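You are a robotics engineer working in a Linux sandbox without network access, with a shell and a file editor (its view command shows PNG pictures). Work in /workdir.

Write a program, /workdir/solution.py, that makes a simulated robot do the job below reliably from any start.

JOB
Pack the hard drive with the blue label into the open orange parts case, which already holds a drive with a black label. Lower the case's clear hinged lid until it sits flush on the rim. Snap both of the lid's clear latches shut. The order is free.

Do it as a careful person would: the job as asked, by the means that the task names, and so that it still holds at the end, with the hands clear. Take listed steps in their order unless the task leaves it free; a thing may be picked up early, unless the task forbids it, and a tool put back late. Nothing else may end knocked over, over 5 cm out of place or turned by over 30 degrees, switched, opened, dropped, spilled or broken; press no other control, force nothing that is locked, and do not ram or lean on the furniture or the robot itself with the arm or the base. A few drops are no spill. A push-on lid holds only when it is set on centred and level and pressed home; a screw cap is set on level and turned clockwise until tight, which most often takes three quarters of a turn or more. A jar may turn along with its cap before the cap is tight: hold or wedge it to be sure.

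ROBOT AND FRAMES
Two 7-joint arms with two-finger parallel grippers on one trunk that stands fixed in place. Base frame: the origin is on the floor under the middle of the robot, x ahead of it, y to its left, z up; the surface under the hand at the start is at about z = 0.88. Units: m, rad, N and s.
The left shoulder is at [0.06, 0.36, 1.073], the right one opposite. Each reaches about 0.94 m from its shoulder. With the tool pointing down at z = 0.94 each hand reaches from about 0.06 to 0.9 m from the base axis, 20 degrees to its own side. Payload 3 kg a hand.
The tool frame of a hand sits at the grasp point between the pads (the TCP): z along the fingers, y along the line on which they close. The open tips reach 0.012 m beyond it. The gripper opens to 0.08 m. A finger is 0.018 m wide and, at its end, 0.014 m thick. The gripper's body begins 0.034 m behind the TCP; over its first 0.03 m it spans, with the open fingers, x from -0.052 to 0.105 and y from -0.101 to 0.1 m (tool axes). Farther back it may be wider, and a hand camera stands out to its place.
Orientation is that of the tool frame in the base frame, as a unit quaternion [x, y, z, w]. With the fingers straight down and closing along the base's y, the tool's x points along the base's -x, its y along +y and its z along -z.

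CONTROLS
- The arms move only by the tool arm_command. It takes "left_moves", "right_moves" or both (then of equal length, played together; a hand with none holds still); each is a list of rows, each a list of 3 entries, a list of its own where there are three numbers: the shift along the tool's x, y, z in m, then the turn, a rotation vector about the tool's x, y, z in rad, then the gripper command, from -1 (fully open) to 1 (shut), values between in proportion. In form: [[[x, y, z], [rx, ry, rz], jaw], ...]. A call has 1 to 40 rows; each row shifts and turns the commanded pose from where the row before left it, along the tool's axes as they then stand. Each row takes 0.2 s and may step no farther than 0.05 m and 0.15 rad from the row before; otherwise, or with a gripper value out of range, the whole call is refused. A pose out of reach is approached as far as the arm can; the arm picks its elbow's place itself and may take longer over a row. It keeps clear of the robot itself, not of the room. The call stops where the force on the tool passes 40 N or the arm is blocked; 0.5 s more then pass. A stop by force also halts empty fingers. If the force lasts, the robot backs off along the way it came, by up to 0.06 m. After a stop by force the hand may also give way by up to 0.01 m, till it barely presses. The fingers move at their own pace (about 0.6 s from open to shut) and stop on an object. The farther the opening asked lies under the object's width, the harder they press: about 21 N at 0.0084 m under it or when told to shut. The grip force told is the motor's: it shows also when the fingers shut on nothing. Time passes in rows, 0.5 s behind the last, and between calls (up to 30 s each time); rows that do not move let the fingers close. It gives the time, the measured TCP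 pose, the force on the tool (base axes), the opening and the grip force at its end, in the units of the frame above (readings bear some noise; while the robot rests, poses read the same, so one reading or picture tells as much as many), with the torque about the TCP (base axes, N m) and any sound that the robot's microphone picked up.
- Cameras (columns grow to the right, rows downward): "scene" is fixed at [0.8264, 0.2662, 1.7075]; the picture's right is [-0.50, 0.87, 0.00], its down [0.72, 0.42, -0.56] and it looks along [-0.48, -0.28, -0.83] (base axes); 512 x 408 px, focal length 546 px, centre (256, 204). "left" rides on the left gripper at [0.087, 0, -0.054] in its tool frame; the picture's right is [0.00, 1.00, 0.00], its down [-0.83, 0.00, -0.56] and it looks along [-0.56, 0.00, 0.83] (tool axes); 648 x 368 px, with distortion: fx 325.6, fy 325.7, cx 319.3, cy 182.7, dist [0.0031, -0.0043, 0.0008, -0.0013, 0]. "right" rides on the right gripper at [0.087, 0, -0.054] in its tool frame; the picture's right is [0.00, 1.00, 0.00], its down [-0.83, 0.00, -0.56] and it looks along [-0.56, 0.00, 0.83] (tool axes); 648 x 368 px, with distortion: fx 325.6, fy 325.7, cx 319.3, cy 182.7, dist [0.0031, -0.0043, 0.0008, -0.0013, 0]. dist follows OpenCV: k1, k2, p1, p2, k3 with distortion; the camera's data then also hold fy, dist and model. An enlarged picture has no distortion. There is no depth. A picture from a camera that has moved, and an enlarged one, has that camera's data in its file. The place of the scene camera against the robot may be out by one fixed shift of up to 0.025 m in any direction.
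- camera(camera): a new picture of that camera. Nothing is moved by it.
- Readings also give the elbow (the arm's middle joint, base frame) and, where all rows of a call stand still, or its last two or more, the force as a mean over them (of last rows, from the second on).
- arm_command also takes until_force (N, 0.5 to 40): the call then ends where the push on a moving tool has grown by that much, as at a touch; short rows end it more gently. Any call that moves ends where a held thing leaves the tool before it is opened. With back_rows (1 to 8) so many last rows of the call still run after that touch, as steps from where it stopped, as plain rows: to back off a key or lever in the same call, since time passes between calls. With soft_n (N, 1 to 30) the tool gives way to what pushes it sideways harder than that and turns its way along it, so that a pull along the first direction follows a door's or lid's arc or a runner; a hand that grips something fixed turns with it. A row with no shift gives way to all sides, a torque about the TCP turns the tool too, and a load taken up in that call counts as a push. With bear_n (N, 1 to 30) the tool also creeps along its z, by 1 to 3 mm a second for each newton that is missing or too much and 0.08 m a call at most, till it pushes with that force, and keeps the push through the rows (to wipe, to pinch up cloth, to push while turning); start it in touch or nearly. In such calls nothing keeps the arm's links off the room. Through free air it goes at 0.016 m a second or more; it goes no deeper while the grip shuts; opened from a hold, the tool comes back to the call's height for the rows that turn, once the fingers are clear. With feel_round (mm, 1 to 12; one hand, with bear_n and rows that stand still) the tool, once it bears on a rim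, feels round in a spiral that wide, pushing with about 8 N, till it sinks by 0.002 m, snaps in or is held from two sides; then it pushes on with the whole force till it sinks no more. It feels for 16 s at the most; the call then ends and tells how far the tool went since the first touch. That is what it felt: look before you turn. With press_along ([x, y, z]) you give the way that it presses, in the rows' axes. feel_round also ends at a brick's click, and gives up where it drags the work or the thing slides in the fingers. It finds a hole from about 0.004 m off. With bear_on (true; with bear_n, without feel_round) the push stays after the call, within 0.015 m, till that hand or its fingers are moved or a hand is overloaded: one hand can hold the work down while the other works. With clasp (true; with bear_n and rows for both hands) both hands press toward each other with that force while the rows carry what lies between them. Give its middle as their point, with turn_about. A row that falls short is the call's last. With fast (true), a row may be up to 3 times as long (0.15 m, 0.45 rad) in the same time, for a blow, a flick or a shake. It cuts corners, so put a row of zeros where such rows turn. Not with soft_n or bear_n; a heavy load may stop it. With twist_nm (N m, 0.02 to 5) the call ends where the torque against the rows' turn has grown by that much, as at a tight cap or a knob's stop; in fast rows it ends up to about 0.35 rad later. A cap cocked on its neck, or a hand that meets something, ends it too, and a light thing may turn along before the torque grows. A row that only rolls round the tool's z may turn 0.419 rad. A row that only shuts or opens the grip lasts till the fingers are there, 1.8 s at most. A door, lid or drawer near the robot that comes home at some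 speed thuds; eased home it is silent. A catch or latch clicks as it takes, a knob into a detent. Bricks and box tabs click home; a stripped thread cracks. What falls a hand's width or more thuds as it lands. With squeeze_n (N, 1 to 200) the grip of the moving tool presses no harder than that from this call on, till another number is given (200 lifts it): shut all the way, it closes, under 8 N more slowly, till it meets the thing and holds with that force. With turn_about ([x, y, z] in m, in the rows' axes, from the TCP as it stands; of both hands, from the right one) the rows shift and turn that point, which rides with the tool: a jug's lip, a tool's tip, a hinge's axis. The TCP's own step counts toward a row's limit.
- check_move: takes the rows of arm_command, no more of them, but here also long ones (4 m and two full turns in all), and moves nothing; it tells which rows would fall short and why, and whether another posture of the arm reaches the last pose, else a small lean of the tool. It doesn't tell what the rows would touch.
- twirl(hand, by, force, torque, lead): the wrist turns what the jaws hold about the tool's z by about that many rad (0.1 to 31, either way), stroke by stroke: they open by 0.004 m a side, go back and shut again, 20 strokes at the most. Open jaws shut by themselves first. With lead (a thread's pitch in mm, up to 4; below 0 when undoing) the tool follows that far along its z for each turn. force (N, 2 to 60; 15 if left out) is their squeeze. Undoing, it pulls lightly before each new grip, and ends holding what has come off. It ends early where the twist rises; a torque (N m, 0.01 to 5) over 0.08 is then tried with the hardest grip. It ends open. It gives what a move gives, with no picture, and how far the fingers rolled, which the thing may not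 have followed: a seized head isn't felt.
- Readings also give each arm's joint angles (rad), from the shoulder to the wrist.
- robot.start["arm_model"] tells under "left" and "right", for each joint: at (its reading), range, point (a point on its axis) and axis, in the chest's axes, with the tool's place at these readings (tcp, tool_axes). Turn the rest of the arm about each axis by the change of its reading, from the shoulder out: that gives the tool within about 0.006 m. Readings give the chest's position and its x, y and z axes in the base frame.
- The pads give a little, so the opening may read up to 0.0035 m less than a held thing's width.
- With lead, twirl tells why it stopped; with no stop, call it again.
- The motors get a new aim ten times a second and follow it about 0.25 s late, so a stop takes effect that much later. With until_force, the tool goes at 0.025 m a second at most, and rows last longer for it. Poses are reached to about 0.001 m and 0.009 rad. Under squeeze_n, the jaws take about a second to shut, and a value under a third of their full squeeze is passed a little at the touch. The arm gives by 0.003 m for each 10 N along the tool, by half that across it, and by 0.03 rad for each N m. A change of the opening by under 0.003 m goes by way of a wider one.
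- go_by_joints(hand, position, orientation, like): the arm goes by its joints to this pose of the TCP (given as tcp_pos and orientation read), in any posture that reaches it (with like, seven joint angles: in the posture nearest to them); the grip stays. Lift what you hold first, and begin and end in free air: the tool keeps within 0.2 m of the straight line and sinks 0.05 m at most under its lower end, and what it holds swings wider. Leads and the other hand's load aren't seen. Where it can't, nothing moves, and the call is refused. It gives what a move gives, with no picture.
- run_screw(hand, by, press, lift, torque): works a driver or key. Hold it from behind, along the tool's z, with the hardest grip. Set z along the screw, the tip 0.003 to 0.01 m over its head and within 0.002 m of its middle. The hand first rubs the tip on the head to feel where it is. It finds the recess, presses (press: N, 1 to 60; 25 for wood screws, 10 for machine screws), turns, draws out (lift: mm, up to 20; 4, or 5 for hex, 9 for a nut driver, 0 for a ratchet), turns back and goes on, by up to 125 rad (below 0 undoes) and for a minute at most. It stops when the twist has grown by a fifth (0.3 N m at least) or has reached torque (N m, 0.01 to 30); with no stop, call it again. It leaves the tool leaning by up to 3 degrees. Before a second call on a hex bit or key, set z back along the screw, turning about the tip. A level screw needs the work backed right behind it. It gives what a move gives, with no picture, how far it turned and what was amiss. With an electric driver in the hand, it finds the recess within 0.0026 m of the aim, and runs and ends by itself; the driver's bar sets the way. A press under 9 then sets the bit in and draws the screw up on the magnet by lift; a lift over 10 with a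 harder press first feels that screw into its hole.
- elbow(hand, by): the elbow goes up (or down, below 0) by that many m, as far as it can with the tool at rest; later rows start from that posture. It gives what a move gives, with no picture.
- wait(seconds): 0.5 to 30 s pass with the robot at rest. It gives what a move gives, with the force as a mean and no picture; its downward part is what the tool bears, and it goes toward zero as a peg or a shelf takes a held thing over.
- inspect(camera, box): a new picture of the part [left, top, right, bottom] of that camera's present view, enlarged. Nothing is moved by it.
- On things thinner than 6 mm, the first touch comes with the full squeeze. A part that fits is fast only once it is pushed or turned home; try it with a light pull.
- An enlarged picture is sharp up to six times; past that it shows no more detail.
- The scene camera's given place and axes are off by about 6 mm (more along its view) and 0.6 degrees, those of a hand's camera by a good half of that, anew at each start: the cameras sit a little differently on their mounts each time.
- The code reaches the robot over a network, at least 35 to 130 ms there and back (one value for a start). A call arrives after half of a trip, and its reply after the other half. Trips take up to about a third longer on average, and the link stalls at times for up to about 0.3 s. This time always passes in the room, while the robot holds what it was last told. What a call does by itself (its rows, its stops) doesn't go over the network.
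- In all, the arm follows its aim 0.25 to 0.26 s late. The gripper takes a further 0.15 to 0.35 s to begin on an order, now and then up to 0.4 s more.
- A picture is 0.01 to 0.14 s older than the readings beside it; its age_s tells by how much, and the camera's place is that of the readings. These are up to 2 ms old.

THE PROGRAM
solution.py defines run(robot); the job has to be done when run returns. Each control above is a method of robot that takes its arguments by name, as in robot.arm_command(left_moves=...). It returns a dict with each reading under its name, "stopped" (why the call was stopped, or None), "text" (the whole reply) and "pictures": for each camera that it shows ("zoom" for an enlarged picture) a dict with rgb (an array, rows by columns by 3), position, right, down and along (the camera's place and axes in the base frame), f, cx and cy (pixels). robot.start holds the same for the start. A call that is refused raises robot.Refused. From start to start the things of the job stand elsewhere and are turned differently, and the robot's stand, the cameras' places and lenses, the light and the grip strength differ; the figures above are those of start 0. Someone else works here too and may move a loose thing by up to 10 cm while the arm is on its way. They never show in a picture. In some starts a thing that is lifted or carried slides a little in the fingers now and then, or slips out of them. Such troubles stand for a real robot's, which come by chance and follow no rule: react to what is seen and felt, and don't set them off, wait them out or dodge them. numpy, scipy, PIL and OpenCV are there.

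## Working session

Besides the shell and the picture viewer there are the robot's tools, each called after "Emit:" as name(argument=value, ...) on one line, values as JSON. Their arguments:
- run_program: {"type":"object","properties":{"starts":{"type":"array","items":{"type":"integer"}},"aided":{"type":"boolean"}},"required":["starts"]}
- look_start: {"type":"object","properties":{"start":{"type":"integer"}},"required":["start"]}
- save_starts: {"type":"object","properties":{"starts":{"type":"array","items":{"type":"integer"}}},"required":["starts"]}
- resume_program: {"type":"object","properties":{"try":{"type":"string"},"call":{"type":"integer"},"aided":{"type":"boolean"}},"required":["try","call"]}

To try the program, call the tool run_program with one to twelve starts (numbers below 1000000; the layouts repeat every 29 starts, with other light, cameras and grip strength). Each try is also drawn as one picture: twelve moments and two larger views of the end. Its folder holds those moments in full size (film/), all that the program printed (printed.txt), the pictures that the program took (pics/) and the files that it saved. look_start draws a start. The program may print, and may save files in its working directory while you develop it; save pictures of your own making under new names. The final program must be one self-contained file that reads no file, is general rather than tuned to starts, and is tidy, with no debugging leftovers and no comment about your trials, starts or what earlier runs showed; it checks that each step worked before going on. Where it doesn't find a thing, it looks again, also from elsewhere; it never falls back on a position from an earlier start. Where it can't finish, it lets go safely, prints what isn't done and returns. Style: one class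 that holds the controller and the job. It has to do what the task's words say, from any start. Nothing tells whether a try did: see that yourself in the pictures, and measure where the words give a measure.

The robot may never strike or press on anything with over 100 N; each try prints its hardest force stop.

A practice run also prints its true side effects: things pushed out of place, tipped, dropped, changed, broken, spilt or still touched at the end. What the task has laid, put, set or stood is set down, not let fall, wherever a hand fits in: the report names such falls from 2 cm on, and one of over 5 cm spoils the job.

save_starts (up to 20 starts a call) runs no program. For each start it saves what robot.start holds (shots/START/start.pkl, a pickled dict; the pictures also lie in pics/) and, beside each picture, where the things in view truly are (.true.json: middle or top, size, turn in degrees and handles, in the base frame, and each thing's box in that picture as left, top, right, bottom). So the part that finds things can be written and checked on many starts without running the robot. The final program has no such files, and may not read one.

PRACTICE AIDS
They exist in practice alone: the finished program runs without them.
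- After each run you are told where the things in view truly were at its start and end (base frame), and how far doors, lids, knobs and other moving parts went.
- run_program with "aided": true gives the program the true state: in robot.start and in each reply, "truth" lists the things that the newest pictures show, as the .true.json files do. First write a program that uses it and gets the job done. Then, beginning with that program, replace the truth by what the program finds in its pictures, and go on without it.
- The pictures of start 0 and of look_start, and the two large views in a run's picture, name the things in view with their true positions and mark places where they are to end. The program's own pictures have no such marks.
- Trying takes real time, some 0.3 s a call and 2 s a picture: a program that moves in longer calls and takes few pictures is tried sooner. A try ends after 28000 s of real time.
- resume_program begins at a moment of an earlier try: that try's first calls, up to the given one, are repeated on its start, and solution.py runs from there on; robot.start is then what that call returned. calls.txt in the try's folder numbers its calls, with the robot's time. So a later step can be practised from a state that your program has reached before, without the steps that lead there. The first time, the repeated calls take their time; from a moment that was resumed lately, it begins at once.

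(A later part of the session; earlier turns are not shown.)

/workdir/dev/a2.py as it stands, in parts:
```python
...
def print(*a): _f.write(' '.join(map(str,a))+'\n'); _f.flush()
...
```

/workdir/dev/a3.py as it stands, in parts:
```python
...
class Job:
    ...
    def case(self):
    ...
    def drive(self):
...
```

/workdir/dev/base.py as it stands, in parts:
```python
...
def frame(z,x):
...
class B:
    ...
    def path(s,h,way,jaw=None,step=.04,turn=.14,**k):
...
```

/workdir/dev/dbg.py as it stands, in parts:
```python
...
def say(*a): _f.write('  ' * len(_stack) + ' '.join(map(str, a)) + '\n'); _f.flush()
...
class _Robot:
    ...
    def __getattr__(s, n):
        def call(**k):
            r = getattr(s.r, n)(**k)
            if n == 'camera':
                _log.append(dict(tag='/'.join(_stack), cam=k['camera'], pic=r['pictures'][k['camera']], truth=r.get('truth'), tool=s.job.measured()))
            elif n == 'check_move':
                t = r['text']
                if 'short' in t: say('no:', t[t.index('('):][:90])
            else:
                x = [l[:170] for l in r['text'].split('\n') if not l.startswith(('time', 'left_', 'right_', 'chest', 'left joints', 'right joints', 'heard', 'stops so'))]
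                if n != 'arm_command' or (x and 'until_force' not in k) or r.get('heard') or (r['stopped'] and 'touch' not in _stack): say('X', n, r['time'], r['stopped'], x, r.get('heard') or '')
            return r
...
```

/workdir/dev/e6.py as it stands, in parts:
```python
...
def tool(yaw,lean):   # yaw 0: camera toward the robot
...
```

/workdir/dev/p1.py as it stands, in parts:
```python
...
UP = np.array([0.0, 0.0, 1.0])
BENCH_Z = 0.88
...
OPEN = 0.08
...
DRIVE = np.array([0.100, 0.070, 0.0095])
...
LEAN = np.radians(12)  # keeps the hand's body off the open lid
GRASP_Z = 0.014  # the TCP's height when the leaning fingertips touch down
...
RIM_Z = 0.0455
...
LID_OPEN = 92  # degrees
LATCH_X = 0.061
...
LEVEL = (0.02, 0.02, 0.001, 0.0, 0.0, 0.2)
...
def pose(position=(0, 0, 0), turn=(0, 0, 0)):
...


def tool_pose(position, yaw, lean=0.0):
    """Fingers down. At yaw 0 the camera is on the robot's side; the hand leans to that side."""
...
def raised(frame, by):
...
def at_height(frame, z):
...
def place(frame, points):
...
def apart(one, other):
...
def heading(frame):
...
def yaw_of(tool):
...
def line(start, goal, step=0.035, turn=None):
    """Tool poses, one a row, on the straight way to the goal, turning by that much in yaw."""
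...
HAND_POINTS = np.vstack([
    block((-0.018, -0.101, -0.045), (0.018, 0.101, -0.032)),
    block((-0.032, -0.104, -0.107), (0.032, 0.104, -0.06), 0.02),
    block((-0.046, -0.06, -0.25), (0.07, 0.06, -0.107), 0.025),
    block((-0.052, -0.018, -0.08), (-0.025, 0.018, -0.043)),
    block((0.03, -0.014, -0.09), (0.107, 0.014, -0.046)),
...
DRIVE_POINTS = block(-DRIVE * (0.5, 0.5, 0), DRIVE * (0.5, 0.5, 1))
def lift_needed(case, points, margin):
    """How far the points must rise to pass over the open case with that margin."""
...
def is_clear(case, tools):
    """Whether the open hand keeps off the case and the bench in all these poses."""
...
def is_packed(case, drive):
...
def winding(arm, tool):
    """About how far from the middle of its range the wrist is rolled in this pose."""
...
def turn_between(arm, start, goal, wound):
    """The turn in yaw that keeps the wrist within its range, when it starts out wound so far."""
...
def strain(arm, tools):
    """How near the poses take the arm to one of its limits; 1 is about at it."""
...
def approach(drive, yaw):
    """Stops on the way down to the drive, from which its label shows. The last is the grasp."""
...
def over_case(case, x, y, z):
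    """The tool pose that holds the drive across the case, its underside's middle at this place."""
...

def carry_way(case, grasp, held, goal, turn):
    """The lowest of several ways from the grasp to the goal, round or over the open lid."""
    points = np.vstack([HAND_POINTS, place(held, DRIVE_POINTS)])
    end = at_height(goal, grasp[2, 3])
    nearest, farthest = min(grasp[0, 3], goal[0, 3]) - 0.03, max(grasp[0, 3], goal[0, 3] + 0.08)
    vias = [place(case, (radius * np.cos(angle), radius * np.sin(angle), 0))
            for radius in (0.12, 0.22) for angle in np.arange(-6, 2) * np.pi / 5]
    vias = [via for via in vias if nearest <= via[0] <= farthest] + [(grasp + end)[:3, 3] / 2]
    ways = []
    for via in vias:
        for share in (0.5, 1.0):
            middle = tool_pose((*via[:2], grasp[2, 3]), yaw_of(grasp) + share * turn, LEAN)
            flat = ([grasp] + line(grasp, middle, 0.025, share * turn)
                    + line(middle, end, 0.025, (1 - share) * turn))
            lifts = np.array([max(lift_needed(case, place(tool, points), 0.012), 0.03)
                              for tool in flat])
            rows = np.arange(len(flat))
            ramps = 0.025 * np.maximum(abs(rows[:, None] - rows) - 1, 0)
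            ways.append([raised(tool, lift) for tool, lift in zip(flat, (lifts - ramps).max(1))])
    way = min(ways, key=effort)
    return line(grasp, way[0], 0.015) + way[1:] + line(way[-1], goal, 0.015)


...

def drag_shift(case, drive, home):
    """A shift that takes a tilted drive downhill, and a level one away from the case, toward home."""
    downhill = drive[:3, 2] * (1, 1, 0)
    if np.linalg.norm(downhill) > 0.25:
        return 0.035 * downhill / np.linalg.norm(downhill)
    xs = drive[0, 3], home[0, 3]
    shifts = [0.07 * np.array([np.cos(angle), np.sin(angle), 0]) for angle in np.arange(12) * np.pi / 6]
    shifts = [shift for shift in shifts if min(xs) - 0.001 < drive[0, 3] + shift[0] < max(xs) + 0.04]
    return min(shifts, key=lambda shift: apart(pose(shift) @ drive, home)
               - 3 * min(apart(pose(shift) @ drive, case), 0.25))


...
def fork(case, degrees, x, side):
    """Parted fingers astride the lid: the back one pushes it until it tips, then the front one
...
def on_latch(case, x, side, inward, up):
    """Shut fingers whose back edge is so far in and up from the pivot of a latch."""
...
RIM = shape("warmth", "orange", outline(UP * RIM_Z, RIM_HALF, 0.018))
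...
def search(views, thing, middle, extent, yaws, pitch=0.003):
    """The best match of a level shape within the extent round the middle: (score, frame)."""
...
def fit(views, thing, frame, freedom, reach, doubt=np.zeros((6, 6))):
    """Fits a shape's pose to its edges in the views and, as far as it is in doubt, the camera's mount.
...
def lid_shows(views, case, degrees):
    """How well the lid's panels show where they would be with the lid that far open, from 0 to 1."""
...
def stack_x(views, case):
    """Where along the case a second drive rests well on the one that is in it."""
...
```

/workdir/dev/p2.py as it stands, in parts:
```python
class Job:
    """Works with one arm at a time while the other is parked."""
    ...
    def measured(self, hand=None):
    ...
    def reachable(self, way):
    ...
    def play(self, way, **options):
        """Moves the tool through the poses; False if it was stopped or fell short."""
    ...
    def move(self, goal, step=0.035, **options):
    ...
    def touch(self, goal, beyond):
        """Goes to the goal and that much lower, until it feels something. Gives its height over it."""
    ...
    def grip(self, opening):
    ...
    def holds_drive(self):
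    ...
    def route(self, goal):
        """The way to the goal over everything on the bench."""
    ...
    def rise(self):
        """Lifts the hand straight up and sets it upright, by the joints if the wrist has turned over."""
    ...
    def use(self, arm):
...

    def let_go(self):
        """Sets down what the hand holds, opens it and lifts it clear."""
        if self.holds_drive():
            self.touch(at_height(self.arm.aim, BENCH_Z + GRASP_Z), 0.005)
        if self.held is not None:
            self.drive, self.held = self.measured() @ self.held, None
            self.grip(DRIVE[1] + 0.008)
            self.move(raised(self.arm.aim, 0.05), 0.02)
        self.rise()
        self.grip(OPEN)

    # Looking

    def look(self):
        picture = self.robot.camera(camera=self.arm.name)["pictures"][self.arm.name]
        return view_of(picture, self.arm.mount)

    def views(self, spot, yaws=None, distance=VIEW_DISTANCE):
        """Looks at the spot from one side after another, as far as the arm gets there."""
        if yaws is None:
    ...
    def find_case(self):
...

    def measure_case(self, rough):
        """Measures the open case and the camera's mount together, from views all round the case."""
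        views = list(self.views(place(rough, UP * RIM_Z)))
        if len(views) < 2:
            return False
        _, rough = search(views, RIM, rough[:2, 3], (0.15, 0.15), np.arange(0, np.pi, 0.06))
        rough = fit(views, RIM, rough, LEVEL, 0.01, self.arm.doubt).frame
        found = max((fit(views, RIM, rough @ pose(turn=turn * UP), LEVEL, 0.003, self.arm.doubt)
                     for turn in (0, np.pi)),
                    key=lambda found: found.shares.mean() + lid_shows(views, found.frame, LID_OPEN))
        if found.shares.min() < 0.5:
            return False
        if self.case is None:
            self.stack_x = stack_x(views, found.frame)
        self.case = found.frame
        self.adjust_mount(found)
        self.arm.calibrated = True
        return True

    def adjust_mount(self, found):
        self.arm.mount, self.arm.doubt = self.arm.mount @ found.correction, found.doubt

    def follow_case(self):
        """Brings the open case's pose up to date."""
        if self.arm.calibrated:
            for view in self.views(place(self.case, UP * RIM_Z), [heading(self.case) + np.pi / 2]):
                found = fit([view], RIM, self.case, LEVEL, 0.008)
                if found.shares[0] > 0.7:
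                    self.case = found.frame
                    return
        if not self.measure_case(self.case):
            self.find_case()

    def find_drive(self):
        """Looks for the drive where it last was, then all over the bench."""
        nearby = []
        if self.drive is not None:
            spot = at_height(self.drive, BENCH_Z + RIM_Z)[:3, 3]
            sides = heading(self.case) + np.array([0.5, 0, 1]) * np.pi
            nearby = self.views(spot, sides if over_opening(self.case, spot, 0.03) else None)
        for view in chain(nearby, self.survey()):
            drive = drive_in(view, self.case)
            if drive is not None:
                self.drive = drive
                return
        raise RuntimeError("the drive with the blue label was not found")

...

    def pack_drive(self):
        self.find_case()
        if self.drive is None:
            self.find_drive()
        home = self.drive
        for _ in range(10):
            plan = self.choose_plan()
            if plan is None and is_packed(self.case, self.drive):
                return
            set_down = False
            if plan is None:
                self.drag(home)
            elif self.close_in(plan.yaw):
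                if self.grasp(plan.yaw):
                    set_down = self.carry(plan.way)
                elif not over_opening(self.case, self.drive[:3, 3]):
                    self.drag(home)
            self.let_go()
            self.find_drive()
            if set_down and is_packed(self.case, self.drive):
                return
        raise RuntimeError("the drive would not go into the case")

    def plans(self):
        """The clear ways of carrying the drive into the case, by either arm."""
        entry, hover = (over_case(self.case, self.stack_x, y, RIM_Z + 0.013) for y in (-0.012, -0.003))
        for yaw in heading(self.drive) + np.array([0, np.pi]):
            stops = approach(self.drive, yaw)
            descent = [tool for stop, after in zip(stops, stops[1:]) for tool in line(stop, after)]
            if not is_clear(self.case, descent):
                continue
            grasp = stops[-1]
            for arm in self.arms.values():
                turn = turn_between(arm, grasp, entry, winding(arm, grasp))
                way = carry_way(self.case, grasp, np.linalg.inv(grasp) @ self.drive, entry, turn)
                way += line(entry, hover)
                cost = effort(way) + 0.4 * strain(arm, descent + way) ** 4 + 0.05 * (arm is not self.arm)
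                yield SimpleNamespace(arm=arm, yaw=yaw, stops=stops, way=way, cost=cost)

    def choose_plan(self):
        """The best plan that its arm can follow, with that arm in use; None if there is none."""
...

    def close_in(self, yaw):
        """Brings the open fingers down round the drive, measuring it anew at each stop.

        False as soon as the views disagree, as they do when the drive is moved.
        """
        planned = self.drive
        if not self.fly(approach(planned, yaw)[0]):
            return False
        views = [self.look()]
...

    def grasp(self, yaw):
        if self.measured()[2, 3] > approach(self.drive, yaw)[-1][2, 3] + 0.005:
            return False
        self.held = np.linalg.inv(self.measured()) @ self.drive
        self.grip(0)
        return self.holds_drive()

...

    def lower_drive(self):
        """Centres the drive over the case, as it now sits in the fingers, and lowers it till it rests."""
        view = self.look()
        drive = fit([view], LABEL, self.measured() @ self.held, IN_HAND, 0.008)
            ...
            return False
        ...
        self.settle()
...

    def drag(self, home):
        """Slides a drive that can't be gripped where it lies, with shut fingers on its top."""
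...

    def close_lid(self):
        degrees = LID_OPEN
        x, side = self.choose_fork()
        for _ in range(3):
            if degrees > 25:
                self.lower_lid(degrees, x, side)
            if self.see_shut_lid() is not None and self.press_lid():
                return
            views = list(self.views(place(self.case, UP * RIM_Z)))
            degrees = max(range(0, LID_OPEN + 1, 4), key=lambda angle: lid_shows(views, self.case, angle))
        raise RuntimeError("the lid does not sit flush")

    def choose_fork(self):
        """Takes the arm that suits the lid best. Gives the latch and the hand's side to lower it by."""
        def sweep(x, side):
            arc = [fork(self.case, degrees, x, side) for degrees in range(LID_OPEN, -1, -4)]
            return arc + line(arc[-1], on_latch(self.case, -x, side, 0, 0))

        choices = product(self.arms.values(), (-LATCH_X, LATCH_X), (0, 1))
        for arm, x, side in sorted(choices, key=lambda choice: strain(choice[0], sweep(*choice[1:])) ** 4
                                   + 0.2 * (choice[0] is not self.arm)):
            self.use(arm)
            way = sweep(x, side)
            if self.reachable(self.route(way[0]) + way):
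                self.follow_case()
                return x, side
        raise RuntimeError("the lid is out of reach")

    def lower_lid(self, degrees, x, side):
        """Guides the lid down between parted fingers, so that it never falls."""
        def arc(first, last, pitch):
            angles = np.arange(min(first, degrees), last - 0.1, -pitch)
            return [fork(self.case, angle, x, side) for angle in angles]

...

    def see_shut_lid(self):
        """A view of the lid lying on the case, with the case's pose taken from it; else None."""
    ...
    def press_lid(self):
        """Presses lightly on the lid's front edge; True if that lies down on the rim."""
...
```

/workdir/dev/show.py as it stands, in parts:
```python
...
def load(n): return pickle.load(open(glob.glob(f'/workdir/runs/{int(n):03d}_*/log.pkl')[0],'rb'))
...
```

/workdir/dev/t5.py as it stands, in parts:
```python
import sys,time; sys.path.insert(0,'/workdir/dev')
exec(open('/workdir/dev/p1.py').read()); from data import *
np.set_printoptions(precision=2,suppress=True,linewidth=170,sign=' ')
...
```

Emit:
run_program(starts=[8,15,6])

```text
start 8: the program ran to its end; ended at 158 s after 123 calls; force stops 0; side effects: none; picture: runs/020_start8/film.png
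truly, at the start (base frame, m): hard drive middle [0.679, -0.058, 0.885], turned -28.0 degrees; orange parts case top [0.527, 0.142, 0.883], turned 136.0 degrees; parts case lid middle [0.484, 0.097, 0.988], turned to 92.0 degrees (shut 0.0, open 92.0); left case latch middle [0.527, 0.055, 1.064], turned to 80.0 degrees (shut 0.0, open 80.0); right case latch middle [0.439, 0.139, 1.064], turned to 80.0 degrees (shut 0.0, open 80.0); lithium cell middle [0.685, -0.18, 0.889], turned -90.0 degrees; lithium cell middle [0.719, -0.18, 0.889], turned -90.0 degrees; lithium cell middle [0.753, -0.18, 0.889], turned -90.0 degrees; test button middle [0.801, -0.116, 0.909], slid to -0.0 (shut 0.0, open 0.003); router board middle [0.71, -0.31, 0.887], turned -90.0 degrees; erase button middle [0.811, 0.076, 0.977], slid to -0.0 (shut 0.0, open 0.003); preheater dial middle [0.794, -0.326, 0.91], turned to 0.0 degrees (shut 0.0, open 120.0); cell tester spring contact middle [0.88, -0.037, 0.944], slid to -0.0 (shut 0.0, open 0.011); flex offcut middle [0.689, 0.03, 0.888], turned 44.0 degrees; choke coil middle [0.7, -0.385, 0.883], turned 86.0 degrees; cell tester middle [0.87, -0.07, 0.912], turned -90.0 degrees
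truly, at the end (base frame, m): parts case lid middle [0.525, 0.14, 0.932], turned to -0.0 degrees (shut 0.0, open 92.0); left case latch middle [0.612, 0.145, 0.917], turned to -0.0 degrees (shut 0.0, open 80.0); right case latch middle [0.522, 0.228, 0.917], turned to -0.0 degrees (shut 0.0, open 80.0); parts case middle [0.527, 0.142, 0.903], turned 138.0 degrees; board fragment middle [0.7, 0.25, 0.884], turned -90.0 degrees; flex offcut middle [0.689, 0.03, 0.888], turned 44.0 degrees; disk eraser switch middle [0.807, 0.206, 0.974], turned to -22.0 degrees (shut -22.0, open 22.0); steel bracket middle [0.745, 0.039, 0.884], turned 111.0 degrees; monitor socket middle [0.77, 0.285, 0.886], turned -23.0 degrees; disk eraser drawer middle [0.861, 0.14, 0.909], slid to 0.0 (shut 0.0, open 0.125)
truly, parts that move: parts case lid turns from 0 (shut) to 92 (open) degrees: 92 at the start, -0 to 92 on the way, -0 at the end; left case latch turns from 0 (shut) to 80 (open) degrees: 80 at the start, -0 to 80 on the way, -0 at the end; right case latch turns from 0 (shut) to 80 (open) degrees: 80 at the start, -0 to 80 on the way, -0 at the end; test button slides from 0 (shut) to 3 (open) mm: -0 at the start, -0 to -0 on the way, -0 at the end; erase button slides from 0 (shut) to 3 (open) mm: -0 at the start, -0 to -0 on the way, -0 at the end; preheater dial turns from 0 (shut) to 120 (open) degrees: 0 at the start, 0 to 0 on the way, 0 at the end; cell tester spring contact slides from 0 (shut) to 11 (open) mm: -0 at the start, -0 to -0 on the way, -0 at the end; laptop lid turns from 0 (shut) to 120 (open) degrees: -0 at the start, -0 to -0 on the way, -0 at the end
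The drive is packed, the lid is flush and both latches are shut.

start 15: the program ran to its end; ended at 121 s after 92 calls; force stops 0; side effects: none; picture: runs/020_start15/film.png
truly, at the start (base frame, m): hard drive middle [0.456, -0.17, 0.885], turned -113.0 degrees; orange parts case top [0.564, 0.26, 0.883], turned -94.0 degrees; parts case lid middle [0.626, 0.256, 0.988], turned to 92.0 degrees (shut 0.0, open 92.0); left case latch middle [0.631, 0.316, 1.064], turned to 80.0 degrees (shut 0.0, open 80.0); right case latch middle [0.623, 0.194, 1.064], turned to 80.0 degrees (shut 0.0, open 80.0); parts case middle [0.562, 0.26, 0.903], turned -94.0 degrees; hard drive middle [0.566, 0.296, 0.889], turned -94.0 degrees; precision screwdriver middle [0.48, 0.521, 0.891], turned -93.0 degrees
truly, at the end (base frame, m): parts case lid middle [0.568, 0.259, 0.932], turned to -0.0 degrees (shut 0.0, open 92.0); left case latch middle [0.508, 0.322, 0.917], turned to -0.0 degrees (shut 0.0, open 80.0); right case latch middle [0.503, 0.2, 0.917], turned to -0.0 degrees (shut 0.0, open 80.0); parts case middle [0.566, 0.259, 0.903], turned -93.0 degrees; disk eraser switch middle [0.757, 0.206, 0.974], turned to -22.0 degrees (shut -22.0, open 22.0); board fragment middle [0.65, 0.25, 0.884], turned -90.0 degrees; monitor socket middle [0.72, 0.285, 0.886], turned -23.0 degrees; precision screwdriver middle [0.48, 0.521, 0.891], turned -93.0 degrees; disk eraser drawer middle [0.811, 0.14, 0.909], slid to 0.0 (shut 0.0, open 0.125); flex offcut middle [0.639, 0.03, 0.888], turned 44.0 degrees; choke coil middle [0.686, 0.517, 0.883], turned 98.0 degrees; precision screwdriver middle [0.481, 0.547, 0.891], turned -93.0 degrees;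 board fragment middle [0.618, 0.557, 0.896], turned 131.0 degrees; sensor strip board middle [0.774, 0.46, 0.889], turned 132.0 degrees; capacitor middle [0.713, 0.516, 0.884], turned -93.0 degrees; steel bracket middle [0.695, 0.039, 0.884], turned 111.0 degrees
truly, parts that move: parts case lid turns from 0 (shut) to 92 (open) degrees: 92 at the start, -0 to 92 on the way, -0 at the end; left case latch turns from 0 (shut) to 80 (open) degrees: 80 at the start, -0 to 80 on the way, -0 at the end; right case latch turns from 0 (shut) to 80 (open) degrees: 80 at the start, -0 to 80 on the way, -0 at the end; laptop lid turns from 0 (shut) to 120 (open) degrees: -0 at the start, -0 to -0 on the way, -0 at the end; disk eraser switch turns from -22 (shut) to 22 (open) degrees: -22 at the start, -22 to -22 on the way, -22 at the end; erase button slides from 0 (shut) to 3 (open) mm: -0 at the start, -0 to -0 on the way, -0 at the end; disk eraser drawer slides from 0 (shut) to 125 (open) mm: 0 at the start, 0 to 0 on the way, 0 at the end; test button slides from 0 (shut) to 3 (open) mm: -0 at the start, -0 to -0 on the way, -0 at the end
The drive is packed, the lid is flush and both latches are shut.

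start 6: the program ran to its end; ended at 150 s after 104 calls; force stops 0; side effects: none; picture: runs/020_start6/film.png
truly, at the start (base frame, m): hard drive middle [0.43, -0.231, 0.885], turned 167.0 degrees; parts case lid middle [0.484, -0.022, 0.988], turned to 92.0 degrees (shut 0.0, open 92.0); left case latch middle [0.544, -0.017, 1.064], turned to 80.0 degrees (shut 0.0, open 80.0); right case latch middle [0.423, -0.031, 1.064], turned to 80.0 degrees (shut 0.0, open 80.0); disk eraser switch middle [0.757, 0.206, 0.974], turned to -22.0 degrees (shut -22.0, open 22.0); preheater dial middle [0.744, -0.326, 0.91], turned to 0.0 degrees (shut 0.0, open 120.0); router board middle [0.66, -0.31, 0.887], turned -90.0 degrees; board fragment middle [0.65, 0.25, 0.884], turned -90.0 degrees; choke coil middle [0.65, -0.385, 0.883], turned 86.0 degrees; lithium cell middle [0.635, -0.18, 0.889], turned -90.0 degrees; flex offcut middle [0.633, -0.454, 0.887], turned 153.0 degrees; monitor socket middle [0.72, 0.285, 0.886], turned -23.0 degrees; lithium cell middle [0.669, -0.18, 0.889], turned -90.0 degrees; erase button middle [0.761, 0.076, 0.977], slid to -0.0 (shut 0.0, open 0.003); lithium cell middle [0.703, -0.18, 0.889], turned -90.0 degrees; board preheater middle [0.84, -0.27, 0.916], turned -90.0 degrees
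truly, at the end (base frame, m): parts case lid middle [0.477, 0.037, 0.932], turned to -0.0 degrees (shut 0.0, open 92.0); left case latch middle [0.53, 0.106, 0.917], turned to -0.0 degrees (shut 0.0, open 80.0); right case latch middle [0.409, 0.093, 0.917], turned to -0.0 degrees (shut 0.0, open 80.0); parts case middle [0.477, 0.04, 0.903], turned -174.0 degrees; flex offcut middle [0.639, 0.03, 0.888], turned 44.0 degrees; steel bracket middle [0.695, 0.039, 0.884], turned 111.0 degrees; lithium cell middle [0.635, -0.18, 0.889], turned -90.0 degrees; board fragment middle [0.65, 0.25, 0.884], turned -90.0 degrees; lithium cell middle [0.669, -0.18, 0.889], turned -90.0 degrees; lithium cell middle [0.703, -0.18, 0.889], turned -90.0 degrees; disk eraser drawer middle [0.811, 0.14, 0.909], slid to 0.0 (shut 0.0, open 0.125); monitor socket middle [0.72, 0.285, 0.886], turned -23.0 degrees
truly, parts that move: parts case lid turns from 0 (shut) to 92 (open) degrees: 92 at the start, -0 to 92 on the way, -0 at the end; left case latch turns from 0 (shut) to 80 (open) degrees: 80 at the start, -0 to 80 on the way, -0 at the end; right case latch turns from 0 (shut) to 80 (open) degrees: 80 at the start, -0 to 80 on the way, -0 at the end; disk eraser switch turns from -22 (shut) to 22 (open) degrees: -22 at the start, -22 to -22 on the way, -22 at the end; preheater dial turns from 0 (shut) to 120 (open) degrees: 0 at the start, 0 to 0 on the way, 0 at the end; erase button slides from 0 (shut) to 3 (open) mm: -0 at the start, -0 to -0 on the way, -0 at the end; laptop lid turns from 0 (shut) to 120 (open) degrees: -0 at the start, -0 to -0 on the way, -0 at the end; test button slides from 0 (shut) to 3 (open) mm: -0 at the start, -0 to -0 on the way, -0 at the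 end
The drive is packed, the lid is flush and both latches are shut.
```

```bash
cd /workdir; cat runs/020_start8/log.txt | cut -c1-190; echo; grep -vE "^ *(fit|>)" runs/020_start15/log.txt | cut -c1-170
```

```text
> find_case t=0.0 l
  > measure_case [0.527 0.144 0.0000 138 t0] t=5.8 r
    fit orange [1. 1. 1. 1.] [0.526 0.143 0.0001 137 t0]
    fit orange [1. 1. 1. 1.] [0.526 0.143 0.0003 137 t0]
    fit shade [0.83 0.28 0.19 0.56] [0.522 0.136 0.1110 137 t90]
    fit orange [0.59 1.   1.   1.  ] [0.526 0.143 0.0003 -43 t0]
    fit shade [0.05 0.11 0.05 0.2 ] [0.534 0.148 0.1108 -43 t87]
  < measure_case True q [ 0.3  0.5  0.7  1.3 -0.4  1.3 -2.6] case [0.526 0.143 0.0003 137 t0]
< find_case None q [ 0.3  0.5  0.7  1.3 -0.4  1.3 -2.6] case [0.526 0.143 0.0003 137 t0]
> choose_plan t=20.9 r
  > follow_case t=28.4 l
    > measure_case [0.526 0.143 0.0003 137 t0] t=28.4 l
      fit orange [1. 1. 1. 1.] [0.527 0.142 -0.0000 137 t0]
      fit orange [1. 1. 1. 1.] [0.527 0.142 -0.0001 137 t0]
      fit shade [0.48 0.7  0.53 0.48] [0.519 0.136 0.1106 137 t88]
      fit orange [1.   0.61 1.   1.  ] [0.527 0.142 -0.0001 -43 t0]
      fit shade [0.13 0.09 0.62 0.08] [0.532 0.148 0.1106 -43 t85]
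    < measure_case True q [ 0.3 -0.2  0.1  2.1 -0.1  1.1 -2.8] case [0.527 0.142 -0.0001 137 t0]
  < follow_case None q [ 0.3 -0.2  0.1  2.1 -0.1  1.1 -2.8] case [0.527 0.142 -0.0001 137 t0]
  > choose_plan t=43.1 l
    no: (row 12: the arm is stretched; short by 0.024 m and 0.262 rad; another posture of the arm 
  < choose_plan plan left yaw 2.67 cost 1.69 strain 1.08 top 0.072 n 18 q [ 0.3 -0.2  0.1  2.1 -0.1  1.1 -2.8]
< choose_plan plan left yaw 2.67 cost 1.69 strain 1.08 top 0.072 n 18 q [ 0.3 -0.2  0.1  2.1 -0.1  1.1 -2.8]
> close_in 2.6666 t=43.1 l
  fit blue [1. 1.] [0.678 -0.058 0.0001 -27 t0]
  fit blue [1.   1.   0.03] [0.678 -0.058 0.0002 -27 t0]
  fit blue [1.   1.   0.03] [0.678 -0.058 0.0004 -27 t0]
< close_in False q [ 0.5  1.   0.2  0.9 -0.1  1.5 -3. ] drive [0.678 -0.058 0.0001 -27 t0]
X arm_command 50.9 None ['left hand out of reach, approached as far as the arm can: row 3 (row 3: the arm is stretched; short by 0.01 m and 0.0 rad)'] 
> find_drive t=53.2 l
  no: (row 24: the arm is stretched; short by 0.002 m and 0.07 rad; no clear posture reaches the
  no: (row 16: the arm is stretched; short by 0.002 m and 0.122 rad; no clear posture reaches th
< find_drive None q [ 0.7  0.4 -0.1  1.2  0.   1.5 -0. ] drive [0.620 -0.046 -0.0001 -27 t0]
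> choose_plan t=59.0 l
< choose_plan plan left yaw 2.67 cost 1.41 strain 0.88 top 0.220 n 32 q [ 0.7  0.4 -0.1  1.2  0.   1.5 -0. ]
> close_in 2.6690 t=59.0 l
  fit blue [1. 1.] [0.620 -0.046 -0.0001 -27 t0]
  fit blue [1. 1. 1.] [0.620 -0.046 -0.0002 -27 t0]
  > touch [0.620 -0.046 0.0138 -27 t12] 0.0020 t=69.5 l
  < touch 0.0002 q [ 0.4  0.8  0.2  1.4 -0.1  1.2 -2.9]
  fit blue [1. 1. 1. 1.] [0.620 -0.046 -0.0003 -27 t0]
< close_in True q [ 0.4  0.8  0.2  1.4 -0.1  1.2 -2.9] drive [0.620 -0.046 -0.0003 -27 t0]
> grasp 2.6690 t=72.1 l
< grasp True q [ 0.4  0.8  0.2  1.4 -0.1  1.2 -2.9]
> carry list32 t=73.7 l
  > lower_drive t=81.6 l
    fit blue [1.] [0.542 0.132 0.0608 47 t0]
    fit orange [0.51] [0.525 0.141 0.0010 137 t0]
    > touch [0.541 0.129 0.0275 47 t12] 0.0135 t=84.7 l
    < touch -0.0001 q [ 0.3  0.2  0.1  2.2  0.2  0.8 -2.1]
  < lower_drive True q [ 0.3  0.2  0.1  2.2  0.2  0.8 -2.1] drive [0.620 -0.046 -0.0003 -27 t0]
< carry True q [ 0.3  0.2  0.1  2.2  0.2  0.8 -2.1]
> touch [0.541 0.128 0.0140 47 t12] 0.0050 t=88.0 l
< touch 0.0134 q [ 0.3  0.2  0.1  2.2  0.2  0.8 -2.1]
> find_drive t=94.9 l
< find_drive None q [ 0.3 -0.1  0.2  1.9 -0.2  1.2 -1.8] drive [0.542 0.128 0.0134 47 t0]
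> choose_fork t=96.5 l
  > follow_case t=96.5 l
    fit orange [0.87] [0.527 0.142 0.0002 137 t0]
  < follow_case None q [ 0.3 -0.2  0.2  2.  -0.2  1.2 -1.8] case [0.527 0.142 0.0002 137 t0]
< choose_fork (0.061, 1) q [ 0.3 -0.2  0.2  2.  -0.2  1.2 -1.8]
> lower_lid 92 0.0610 1 t=98.0 l
  X arm_command 122.2 stopped in row 23 (left hand): the force on the tool changed by as much as was asked; the commanded pose now lies on the row's line, as far along as the tool got ["stop
< lower_lid None q [ 0.1 -0.2  0.1  2.1  0.   1.2 -0.6]
> see_shut_lid t=128.6 l
  fit shade [1.] [0.526 0.140 0.0003 138 t0]
< see_shut_lid view q [ 0.2 -0.1  0.3  1.9 -0.   1.5 -0.3] case [0.526 0.140 0.0003 138 t0]
> press_lid t=130.2 l
  > touch [0.558 0.176 0.0673 138 t0] 0.0040 t=134.1 l
  < touch -0.0005 q [ 0.1  0.1  0.2  2.3 -0.   0.8 -0.4]
< press_lid True q [ 0.1  0.1  0.2  2.2 -0.   0.8 -0.4]
> snap -0.0610 t=138.2 l
  X arm_command 143.5 None [] click
< snap True q [ 0.   0.4  0.2  1.8  0.3  1.2 -0.7]
> snap 0.0610 t=144.7 l
  X arm_command 150.2 None [] click
< snap True q [-0.1  0.1  0.2  2.2  0.4  1.1 -0.8]
> see_shut_lid t=155.7 l
  fit shade [1.] [0.525 0.139 0.0002 138 t0]
< see_shut_lid view q [ 0.  -0.1  0.4  1.9 -0.   1.5 -0.3] case [0.525 0.139 0.0002 138 t0]
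sticks False
sticks False
END 157.5 cpu 3.4 pics 22

  < measure_case True q [ 0.2 -0.2 -0.   2.1 -0.1  1.1 -2.8] case [0.564 0.261 0.0001 -94 t0]
< find_case None q [ 0.2 -0.2 -0.   2.1 -0.1  1.1 -2.8] case [0.564 0.261 0.0001 -94 t0]
< choose_plan plan left yaw -1.97 cost 1.02 strain 0.38 top 0.073 n 25 q [ 0.2 -0.2 -0.   2.1 -0.1  1.1 -2.8]
  < touch 0.0002 q [ 0.5  0.6  0.4  1.9 -0.   0.7 -1.1]
< close_in True q [ 0.5  0.6  0.4  1.9 -0.   0.7 -1.1] drive [0.456 -0.169 -0.0003 -113 t0]
< grasp True q [ 0.5  0.6  0.4  1.9 -0.   0.7 -1.1]
    < touch -0.0004 q [ 0.2  0.1 -0.1  2.5 -0.   0.3  0.1]
  < lower_drive True q [ 0.2  0.1 -0.1  2.5 -0.   0.3  0.1] drive [0.456 -0.169 -0.0003 -113 t0]
< carry True q [ 0.2  0.1 -0.1  2.5 -0.   0.3  0.1]
< touch 0.0136 q [ 0.2  0.1 -0.1  2.5 -0.   0.3  0.1]
< find_drive None q [ 0.2 -0.1 -0.1  1.9  0.   1.5  0.1] drive [0.565 0.282 0.0134 -4 t0]
  < follow_case None q [ 0.2 -0.1 -0.   1.9  0.   1.5  0.1] case [0.564 0.261 0.0004 -94 t0]
< choose_fork (0.061, 0) q [ 0.2 -0.1 -0.   1.9  0.   1.5  0.1]
  X arm_command 82.8 stopped in row 24 (left hand): the force on the tool changed by as much as was asked; the commanded pose now lies on the row's line, as far along as 
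< lower_lid None q [ 0.7 -0.4 -0.3  2.3 -0.1  1.2 -1.2]
< see_shut_lid view q [ 0.6 -0.1 -0.3  2.  -0.2  1.3 -1.3] case [0.567 0.261 0.0003 -92 t0]
  < touch -0.0004 q [ 0.6 -0.  -0.4  2.5 -0.   0.7 -1.4]
< press_lid True q [ 0.6 -0.1 -0.4  2.5 -0.   0.8 -1.4]
  X arm_command 106.1 None [] click
< snap True q [ 0.3 -0.3 -0.3  2.9 -0.5  0.2 -1.2]
  X arm_command 113.5 None [] click
< snap True q [ 0.3 -0.3  0.1  2.8 -0.5  0.2 -0.8]
< see_shut_lid view q [ 0.5 -0.1 -0.2  2.  -0.2  1.3 -1.3] case [0.568 0.260 0.0000 -93 t0]
sticks False
sticks False
END 121.1 cpu 2.2 pics 14
```

View /workdir/runs/020_start8/film.png

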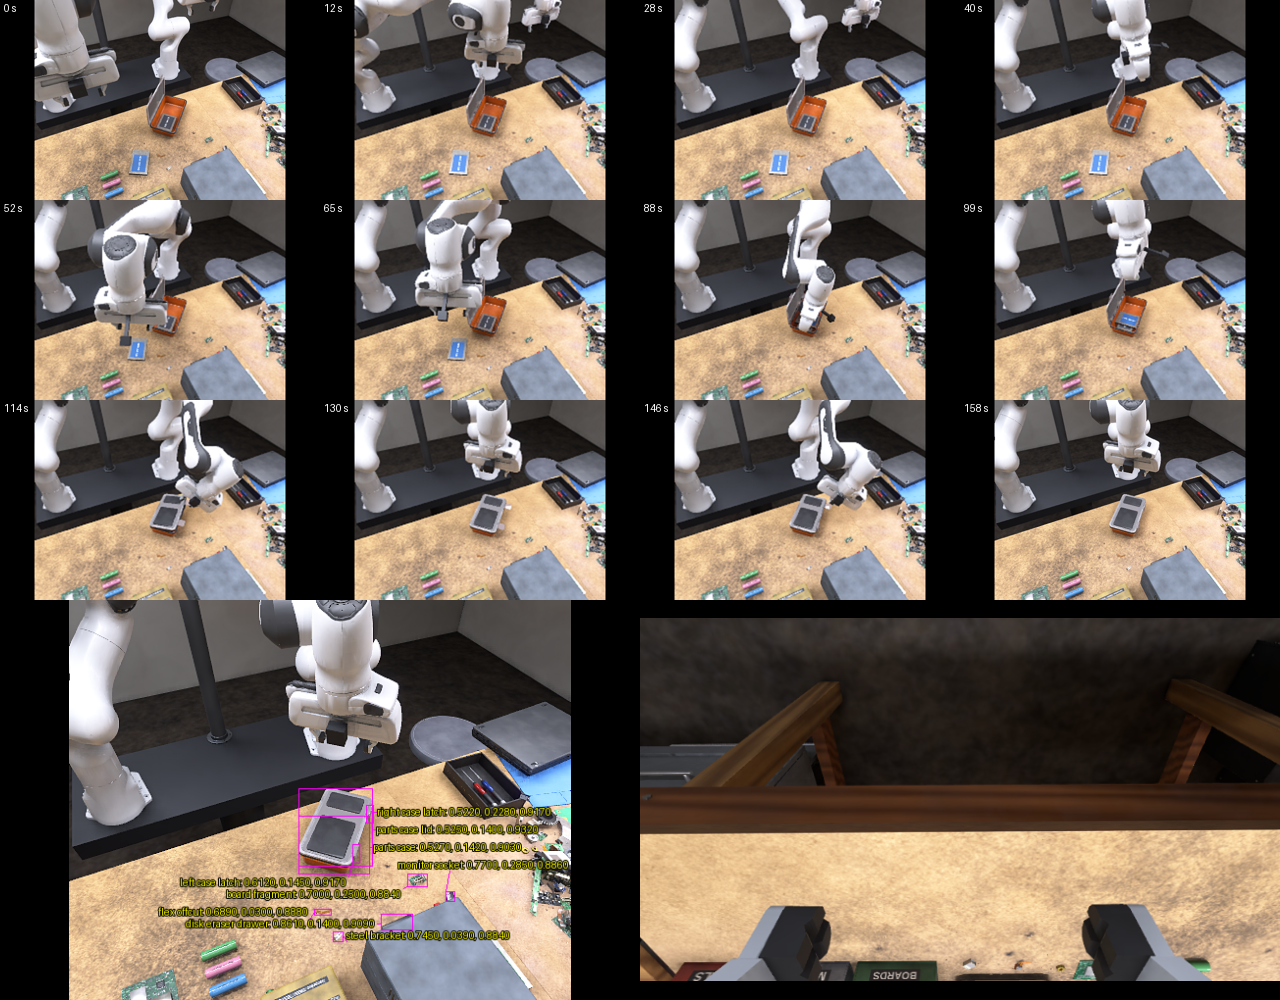

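```bash
cd /workdir; python - <<'E'
s=open('dev/p1.py').read()
a=s.index('def carry_way('); b=s.index('def drag_shift(')
s=s[:a]+'''def carry_ways(case, grasp, held, goal, turn):
    """Ways from the grasp to the goal, round or over the open lid, each as low as it can be."""
    points = np.vstack([HAND_POINTS, place(held, DRIVE_POINTS)])
    end = at_height(goal, grasp[2, 3])
    nearest, farthest = min(grasp[0, 3], goal[0, 3]) - 0.03, max(grasp[0, 3], goal[0, 3] + 0.08)
    vias = [place(case, (radius * np.cos(angle), radius * np.sin(angle), 0))
            for radius in (0.12, 0.22) for angle in np.arange(-6, 2) * np.pi / 5]
    vias = [via for via in vias if nearest <= via[0] <= farthest] + [(grasp + end)[:3, 3] / 2]
    for via, share in product(vias, (0.5, 1.0)):
        middle = tool_pose((*via[:2], grasp[2, 3]), yaw_of(grasp) + share * turn, LEAN)
        flat = ([grasp] + line(grasp, middle, 0.025, share * turn)
                + line(middle, end, 0.025, (1 - share) * turn))
        lifts = np.array([max(lift_needed(case, place(tool, points), 0.012), 0.03) for tool in flat])
        rows = np.arange(len(flat))
        ramps = 0.025 * np.maximum(abs(rows[:, None] - rows) - 1, 0)
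        way = [raised(tool, lift) for tool, lift in zip(flat, (lifts - ramps).max(1))]
        yield line(grasp, way[0], 0.015) + way[1:] + line(way[-1], goal, 0.015)


def effort(arm, way):
    """Low, short ways that keep the arm well within its limits take the least."""
    return max(tool[2, 3] for tool in way) + 0.002 * len(way) + 0.4 * strain(arm, way) ** 6


'''+s[b:]
open('dev/p1.py','w').write(s)

s=open('dev/p2.py').read()
def rep(a,b,new):
    global s
    i=s.index(a); j=s.index(b,i); s=s[:i]+new+s[j:]
rep('    def let_go(','    # Looking','''    def release(self):
        self.drive, self.held = self.measured() @ self.held, None
        self.grip(DRIVE[1] + 0.008)
        self.move(raised(self.arm.aim, 0.05), 0.02)

    def let_go(self):
        """Sets down whatever the hand still holds, and lifts it clear."""
        if self.holds_drive():
            self.touch(at_height(self.arm.aim, BENCH_Z + GRASP_Z), 0.005)
        if self.held is not None:
            self.release()
        self.rise()
        self.grip(OPEN)

''')
rep('    def measure_case(','    def find_drive(','''    def measure_case(self, rough):
        """Measures the open case and the camera's mount together, from views all round the case."""
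        views = list(self.views(place(rough, UP * RIM_Z)))
        if len(views) < 2:
            return False
        _, rough = search(views, RIM, rough[:2, 3], (0.15, 0.15), np.arange(0, np.pi, 0.06))
        rough = fit(views, RIM, rough, LEVEL, 0.01, self.arm.doubt).frame
        fits = [fit(views, RIM, rough @ pose(turn=turn * UP), LEVEL, 0.003, self.arm.doubt)
                for turn in (0, np.pi)]
        if self.case is None:
            found = max(fits, key=lambda one: one.shares.mean() + lid_shows(views, one.frame, LID_OPEN))
            self.stack_x = stack_x(views, found.frame)
        else:
            found = max(fits, key=lambda one: one.frame[:3, 0] @ self.case[:3, 0])
        if found.shares.min() < 0.5:
            return False
        self.case = found.frame
        self.adjust_mount(found)
        self.arm.calibrated = True
        return True

    def adjust_mount(self, found):
        self.arm.mount, self.arm.doubt = self.arm.mount @ found.correction, found.doubt

    def follow_case(self):
        """Brings the open case's pose up to date; False if it isn't seen."""
        if self.arm.calibrated:
            for view in self.views(place(self.case, UP * RIM_Z), [heading(self.case) + np.pi / 2]):
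                found = fit([view], RIM, self.case, LEVEL, 0.008)
                if found.shares[0] > 0.7:
                    self.case = found.frame
                    return True
        return self.measure_case(self.case)

''')
rep('    def pack_drive(','    def close_in(','''    def pack_drive(self):
        self.find_case()
        if self.drive is None:
            self.find_drive()
        home = self.drive
        for _ in range(10):
            plan = self.choose_plan()
            set_down = False
            if plan is None or self.close_in(plan.yaw):
                if plan is not None and self.is_astride(plan.yaw):
                    set_down = self.grasp() and self.carry(plan.way)
                elif is_packed(self.case, self.drive):
                    set_down = True
                else:
                    self.drag(home)
            self.let_go()
            self.find_drive()
            if set_down and is_packed(self.case, self.drive):
                return
        raise RuntimeError("the drive would not go into the case")

    def plans(self):
        """For each arm and each clear grasp, the best way of carrying the drive over the case."""
        entry, hover = (over_case(self.case, self.stack_x, y, RIM_Z + 0.013) for y in (-0.012, -0.003))
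        for arm, yaw in product(self.arms.values(), heading(self.drive) + np.array([0, np.pi])):
            stops = approach(self.drive, yaw)
            descent = [tool for stop, after in zip(stops, stops[1:]) for tool in line(stop, after)]
            if not is_clear(self.case, descent):
                continue
            grasp = stops[-1]
            turn = turn_between(arm, grasp, entry, winding(arm, grasp))
            ways = carry_ways(self.case, grasp, np.linalg.inv(grasp) @ self.drive, entry, turn)
            way = min(ways, key=lambda way: effort(arm, way)) + [hover]
            cost = effort(arm, way) + 0.2 * strain(arm, stops) ** 6 + 0.03 * (arm is not self.arm)
            yield SimpleNamespace(arm=arm, yaw=yaw, start=stops[0], descent=descent, way=way, cost=cost)

    def choose_plan(self):
        """The best plan that its arm can follow, with that arm in use; None if there is none."""
        for plan in sorted(self.plans(), key=lambda plan: plan.cost):
            self.use(plan.arm)
            if ((self.arm.calibrated or self.measure_case(self.case))
                    and self.reachable(self.route(plan.start) + plan.descent + plan.way)):
                return plan
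        return None

''')
rep('    def grasp(','    def lower_drive(','''    def is_astride(self, yaw):
        """Whether both fingertips got down beside the drive."""
        return self.measured()[2, 3] < approach(self.drive, yaw)[-1][2, 3] + 0.005

    def grasp(self):
        self.held = np.linalg.inv(self.measured()) @ self.drive
        self.grip(0)
        return self.holds_drive()

    def carry(self, way):
        """Carries the drive over and sets it in. Where that fails, takes it back the same way."""
        if self.move(way[0]) and self.play(way[1:]):
            for _ in range(2):
                if self.holds_drive() and self.lower_drive():
                    self.release()
                    return True
                if self.holds_drive():
                    self.move(way[-1])
        if self.holds_drive():
            reached = np.argmin([apart(tool, self.arm.aim) for tool in way])
            if self.move(way[reached]):
                self.play(way[:reached][::-1])
            self.let_go()
            if not self.follow_case():
                self.find_case()
        return False

''')
rep('    def close_lid(','    def lower_lid(','''    def close_lid(self):
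        degrees = LID_OPEN
        for _ in range(3):
            if degrees > 25:
                self.lower_lid(degrees, *self.choose_fork(degrees))
            if self.see_shut_lid() is not None and self.press_lid():
                return
            self.measure_case(self.case)
            views = list(self.views(place(self.case, UP * RIM_Z)))
            if not views:
                break
            degrees = max(range(0, LID_OPEN + 1, 4), key=lambda angle: lid_shows(views, self.case, angle))
        raise RuntimeError("the lid does not sit flush")

    def choose_fork(self, degrees):
        """Takes the arm that suits the lid best. Gives the latch and the hand's side to lower it by."""
        def sweep(x, side):
            arc = [fork(self.case, angle, x, side) for angle in range(degrees, -1, -4)]
            return arc + line(arc[-1], on_latch(self.case, -x, side, 0, 0))

        def cost(choice):
            arm, x, side = choice
            return strain(arm, sweep(x, side)) ** 4 + 0.2 * (arm is not self.arm)

        for arm, x, side in sorted(product(self.arms.values(), (-LATCH_X, LATCH_X), (0, 1)), key=cost):
            self.use(arm)
            way = sweep(x, side)
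            if self.reachable(self.route(way[0]) + way) and (degrees < LID_OPEN or self.follow_case()):
                return x, side
        raise RuntimeError("the lid is out of reach or out of sight")

''')
open('dev/p2.py','w').write(s)
s=open('dev/dbg.py').read()
s=s.replace("or (r['stopped'] and 'touch' not in _stack): say('X', n, r['time'], r['stopped'], x, r.get('heard') or '')","or (r['stopped'] and 'until_force' not in k): say('X', n, r['time'], (r['stopped'] or '')[:90], x[:1] if not r['stopped'] else '', r.get('heard') or '')")
open('dev/dbg.py','w').write(s)
E
cat dev/p1.py dev/p2.py dev/dbg.py > solution.py
cat > dev/t11.py <<'E'
import sys,pickle,time; sys.path.insert(0,'/workdir/dev')
exec(open('/workdir/dev/p1.py').read()+open('/workdir/dev/p2.py').read()); from lay import LAY
for i,(c,d) in enumerate(LAY):
    R=SimpleNamespace(start=pickle.load(open(f'/workdir/shots/{i}/start.pkl','rb'))); j=Job(R)
    j.case=pose((*c[:2],.88),c[2]*UP); j.drive=pose((*d[:2],.88),d[2]*UP); j.stack_x=-.02
    j.arm=min(j.arms.values(),key=lambda a:max(apart(pose(a.shoulder),t) for t in(j.case,j.drive)))
    t=time.time(); P=sorted(j.plans(),key=lambda p:p.cost)
    print(i,j.arm.name[0],' | '.join('%s c%.2f s%.2f/%.2f top%.2f n%d'%(p.arm.name[0],p.cost-.88,strain(p.arm,p.way),strain(p.arm,p.descent),max(t[2,3] for t in p.way)-.894,len(p.way)) for p in P[:2]),'%.1fs'%(time.time()-t))
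E
python dev/t11.py
```

```text
0 l l c0.10 s0.32/0.34 top0.06 n14 | l c0.13 s0.29/0.00 top0.06 n29 1.0s
1 r r c0.14 s0.50/0.53 top0.06 n27 | r c0.14 s0.53/0.53 top0.06 n27 0.5s
2 r r c0.12 s0.46/0.49 top0.06 n22 | l c0.66 s0.97/0.88 top0.06 n39 0.6s
3 l l c0.13 s0.54/0.32 top0.06 n22 | r c0.55 s1.00/0.43 top0.06 n22 0.7s
4 r r c0.11 s0.17/0.20 top0.06 n17 | r c0.40 s0.87/0.87 top0.06 n37 0.4s
5 r r c0.12 s0.41/0.44 top0.06 n21 | l c0.40 s0.51/0.90 top0.06 n21 0.7s
6 r l c0.38 s0.66/0.73 top0.21 n34 | l c0.43 s0.26/0.75 top0.21 n28 0.4s
7 r r c0.29 s0.52/0.30 top0.21 n29 | l c0.31 s0.27/0.35 top0.21 n29 0.6s
8 r r c0.67 s0.98/0.68 top0.16 n37 | r c0.72 s1.01/0.63 top0.21 n26 0.6s
9 r r c1.19 s1.15/0.52 top0.21 n27 | r c1.22 s1.15/0.58 top0.21 n38 0.4s
10 r r c0.13 s0.45/0.48 top0.06 n25 | r c0.25 s0.73/0.75 top0.06 n38 0.6s
11 r r c0.11 s0.30/0.30 top0.06 n19 | r c0.11 s0.42/0.44 top0.06 n19 0.2s
12 l l c0.28 s0.15/0.49 top0.21 n27 | r c0.47 s0.84/0.49 top0.21 n37 0.6s
13 r r c0.60 s0.96/0.27 top0.21 n31 | r c0.82 s0.97/0.97 top0.21 n49 0.8s
14 l r c0.13 s0.01/0.03 top0.06 n14 | l c0.14 s0.67/0.00 top0.06 n14 0.8s
15 l l c0.14 s0.38/0.49 top0.06 n25 | r c0.79 s1.08/0.44 top0.06 n25 1.6s
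16 r r c0.43 s0.89/0.90 top0.06 n31 | r c0.46 s0.91/0.92 top0.06 n15 0.5s
17 r r c0.12 s0.40/0.38 top0.06 n21 | r c4.70 s1.40/1.40 top0.06 n30 0.8s
18 l l c0.92 s0.98/1.05 top0.21 n37 | l c0.92 s0.38/1.00 top0.21 n35 1.1s
19 r r c0.29 s0.51/0.36 top0.21 n32 | r c0.31 s0.51/0.49 top0.21 n41 0.8s
20 l l c0.11 s0.27/0.29 top0.06 n18 | l c0.14 s0.33/0.00 top0.06 n33 0.6s
21 r r c0.12 s0.19/0.15 top0.06 n24 | r c0.31 s0.80/0.80 top0.06 n37 0.8s
22 l r c0.12 s0.24/0.26 top0.06 n11 | l c6.47 s1.52/1.36 top0.06 n51 0.2s
23 r r c0.28 s0.41/0.45 top0.21 n27 | l c0.50 s0.56/0.85 top0.21 n36 0.5s
24 r r c0.28 s0.28/0.31 top0.21 n30 | l c2.38 s1.20/1.25 top0.21 n46 0.3s
25 l r c0.30 s0.41/0.43 top0.21 n24 | r c0.33 s0.45/0.00 top0.21 n38 0.7s
26 l r c0.15 s0.57/0.19 top0.06 n15 | l c0.22 s0.79/0.29 top0.06 n23 0.6s
27 r r c0.11 s0.47/0.48 top0.06 n17 | r c0.28 s0.79/0.80 top0.06 n27 0.4s
28 l l c0.29 s0.42/0.47 top0.21 n25 | l c0.31 s0.46/0.50 top0.21 n40 0.9s
```

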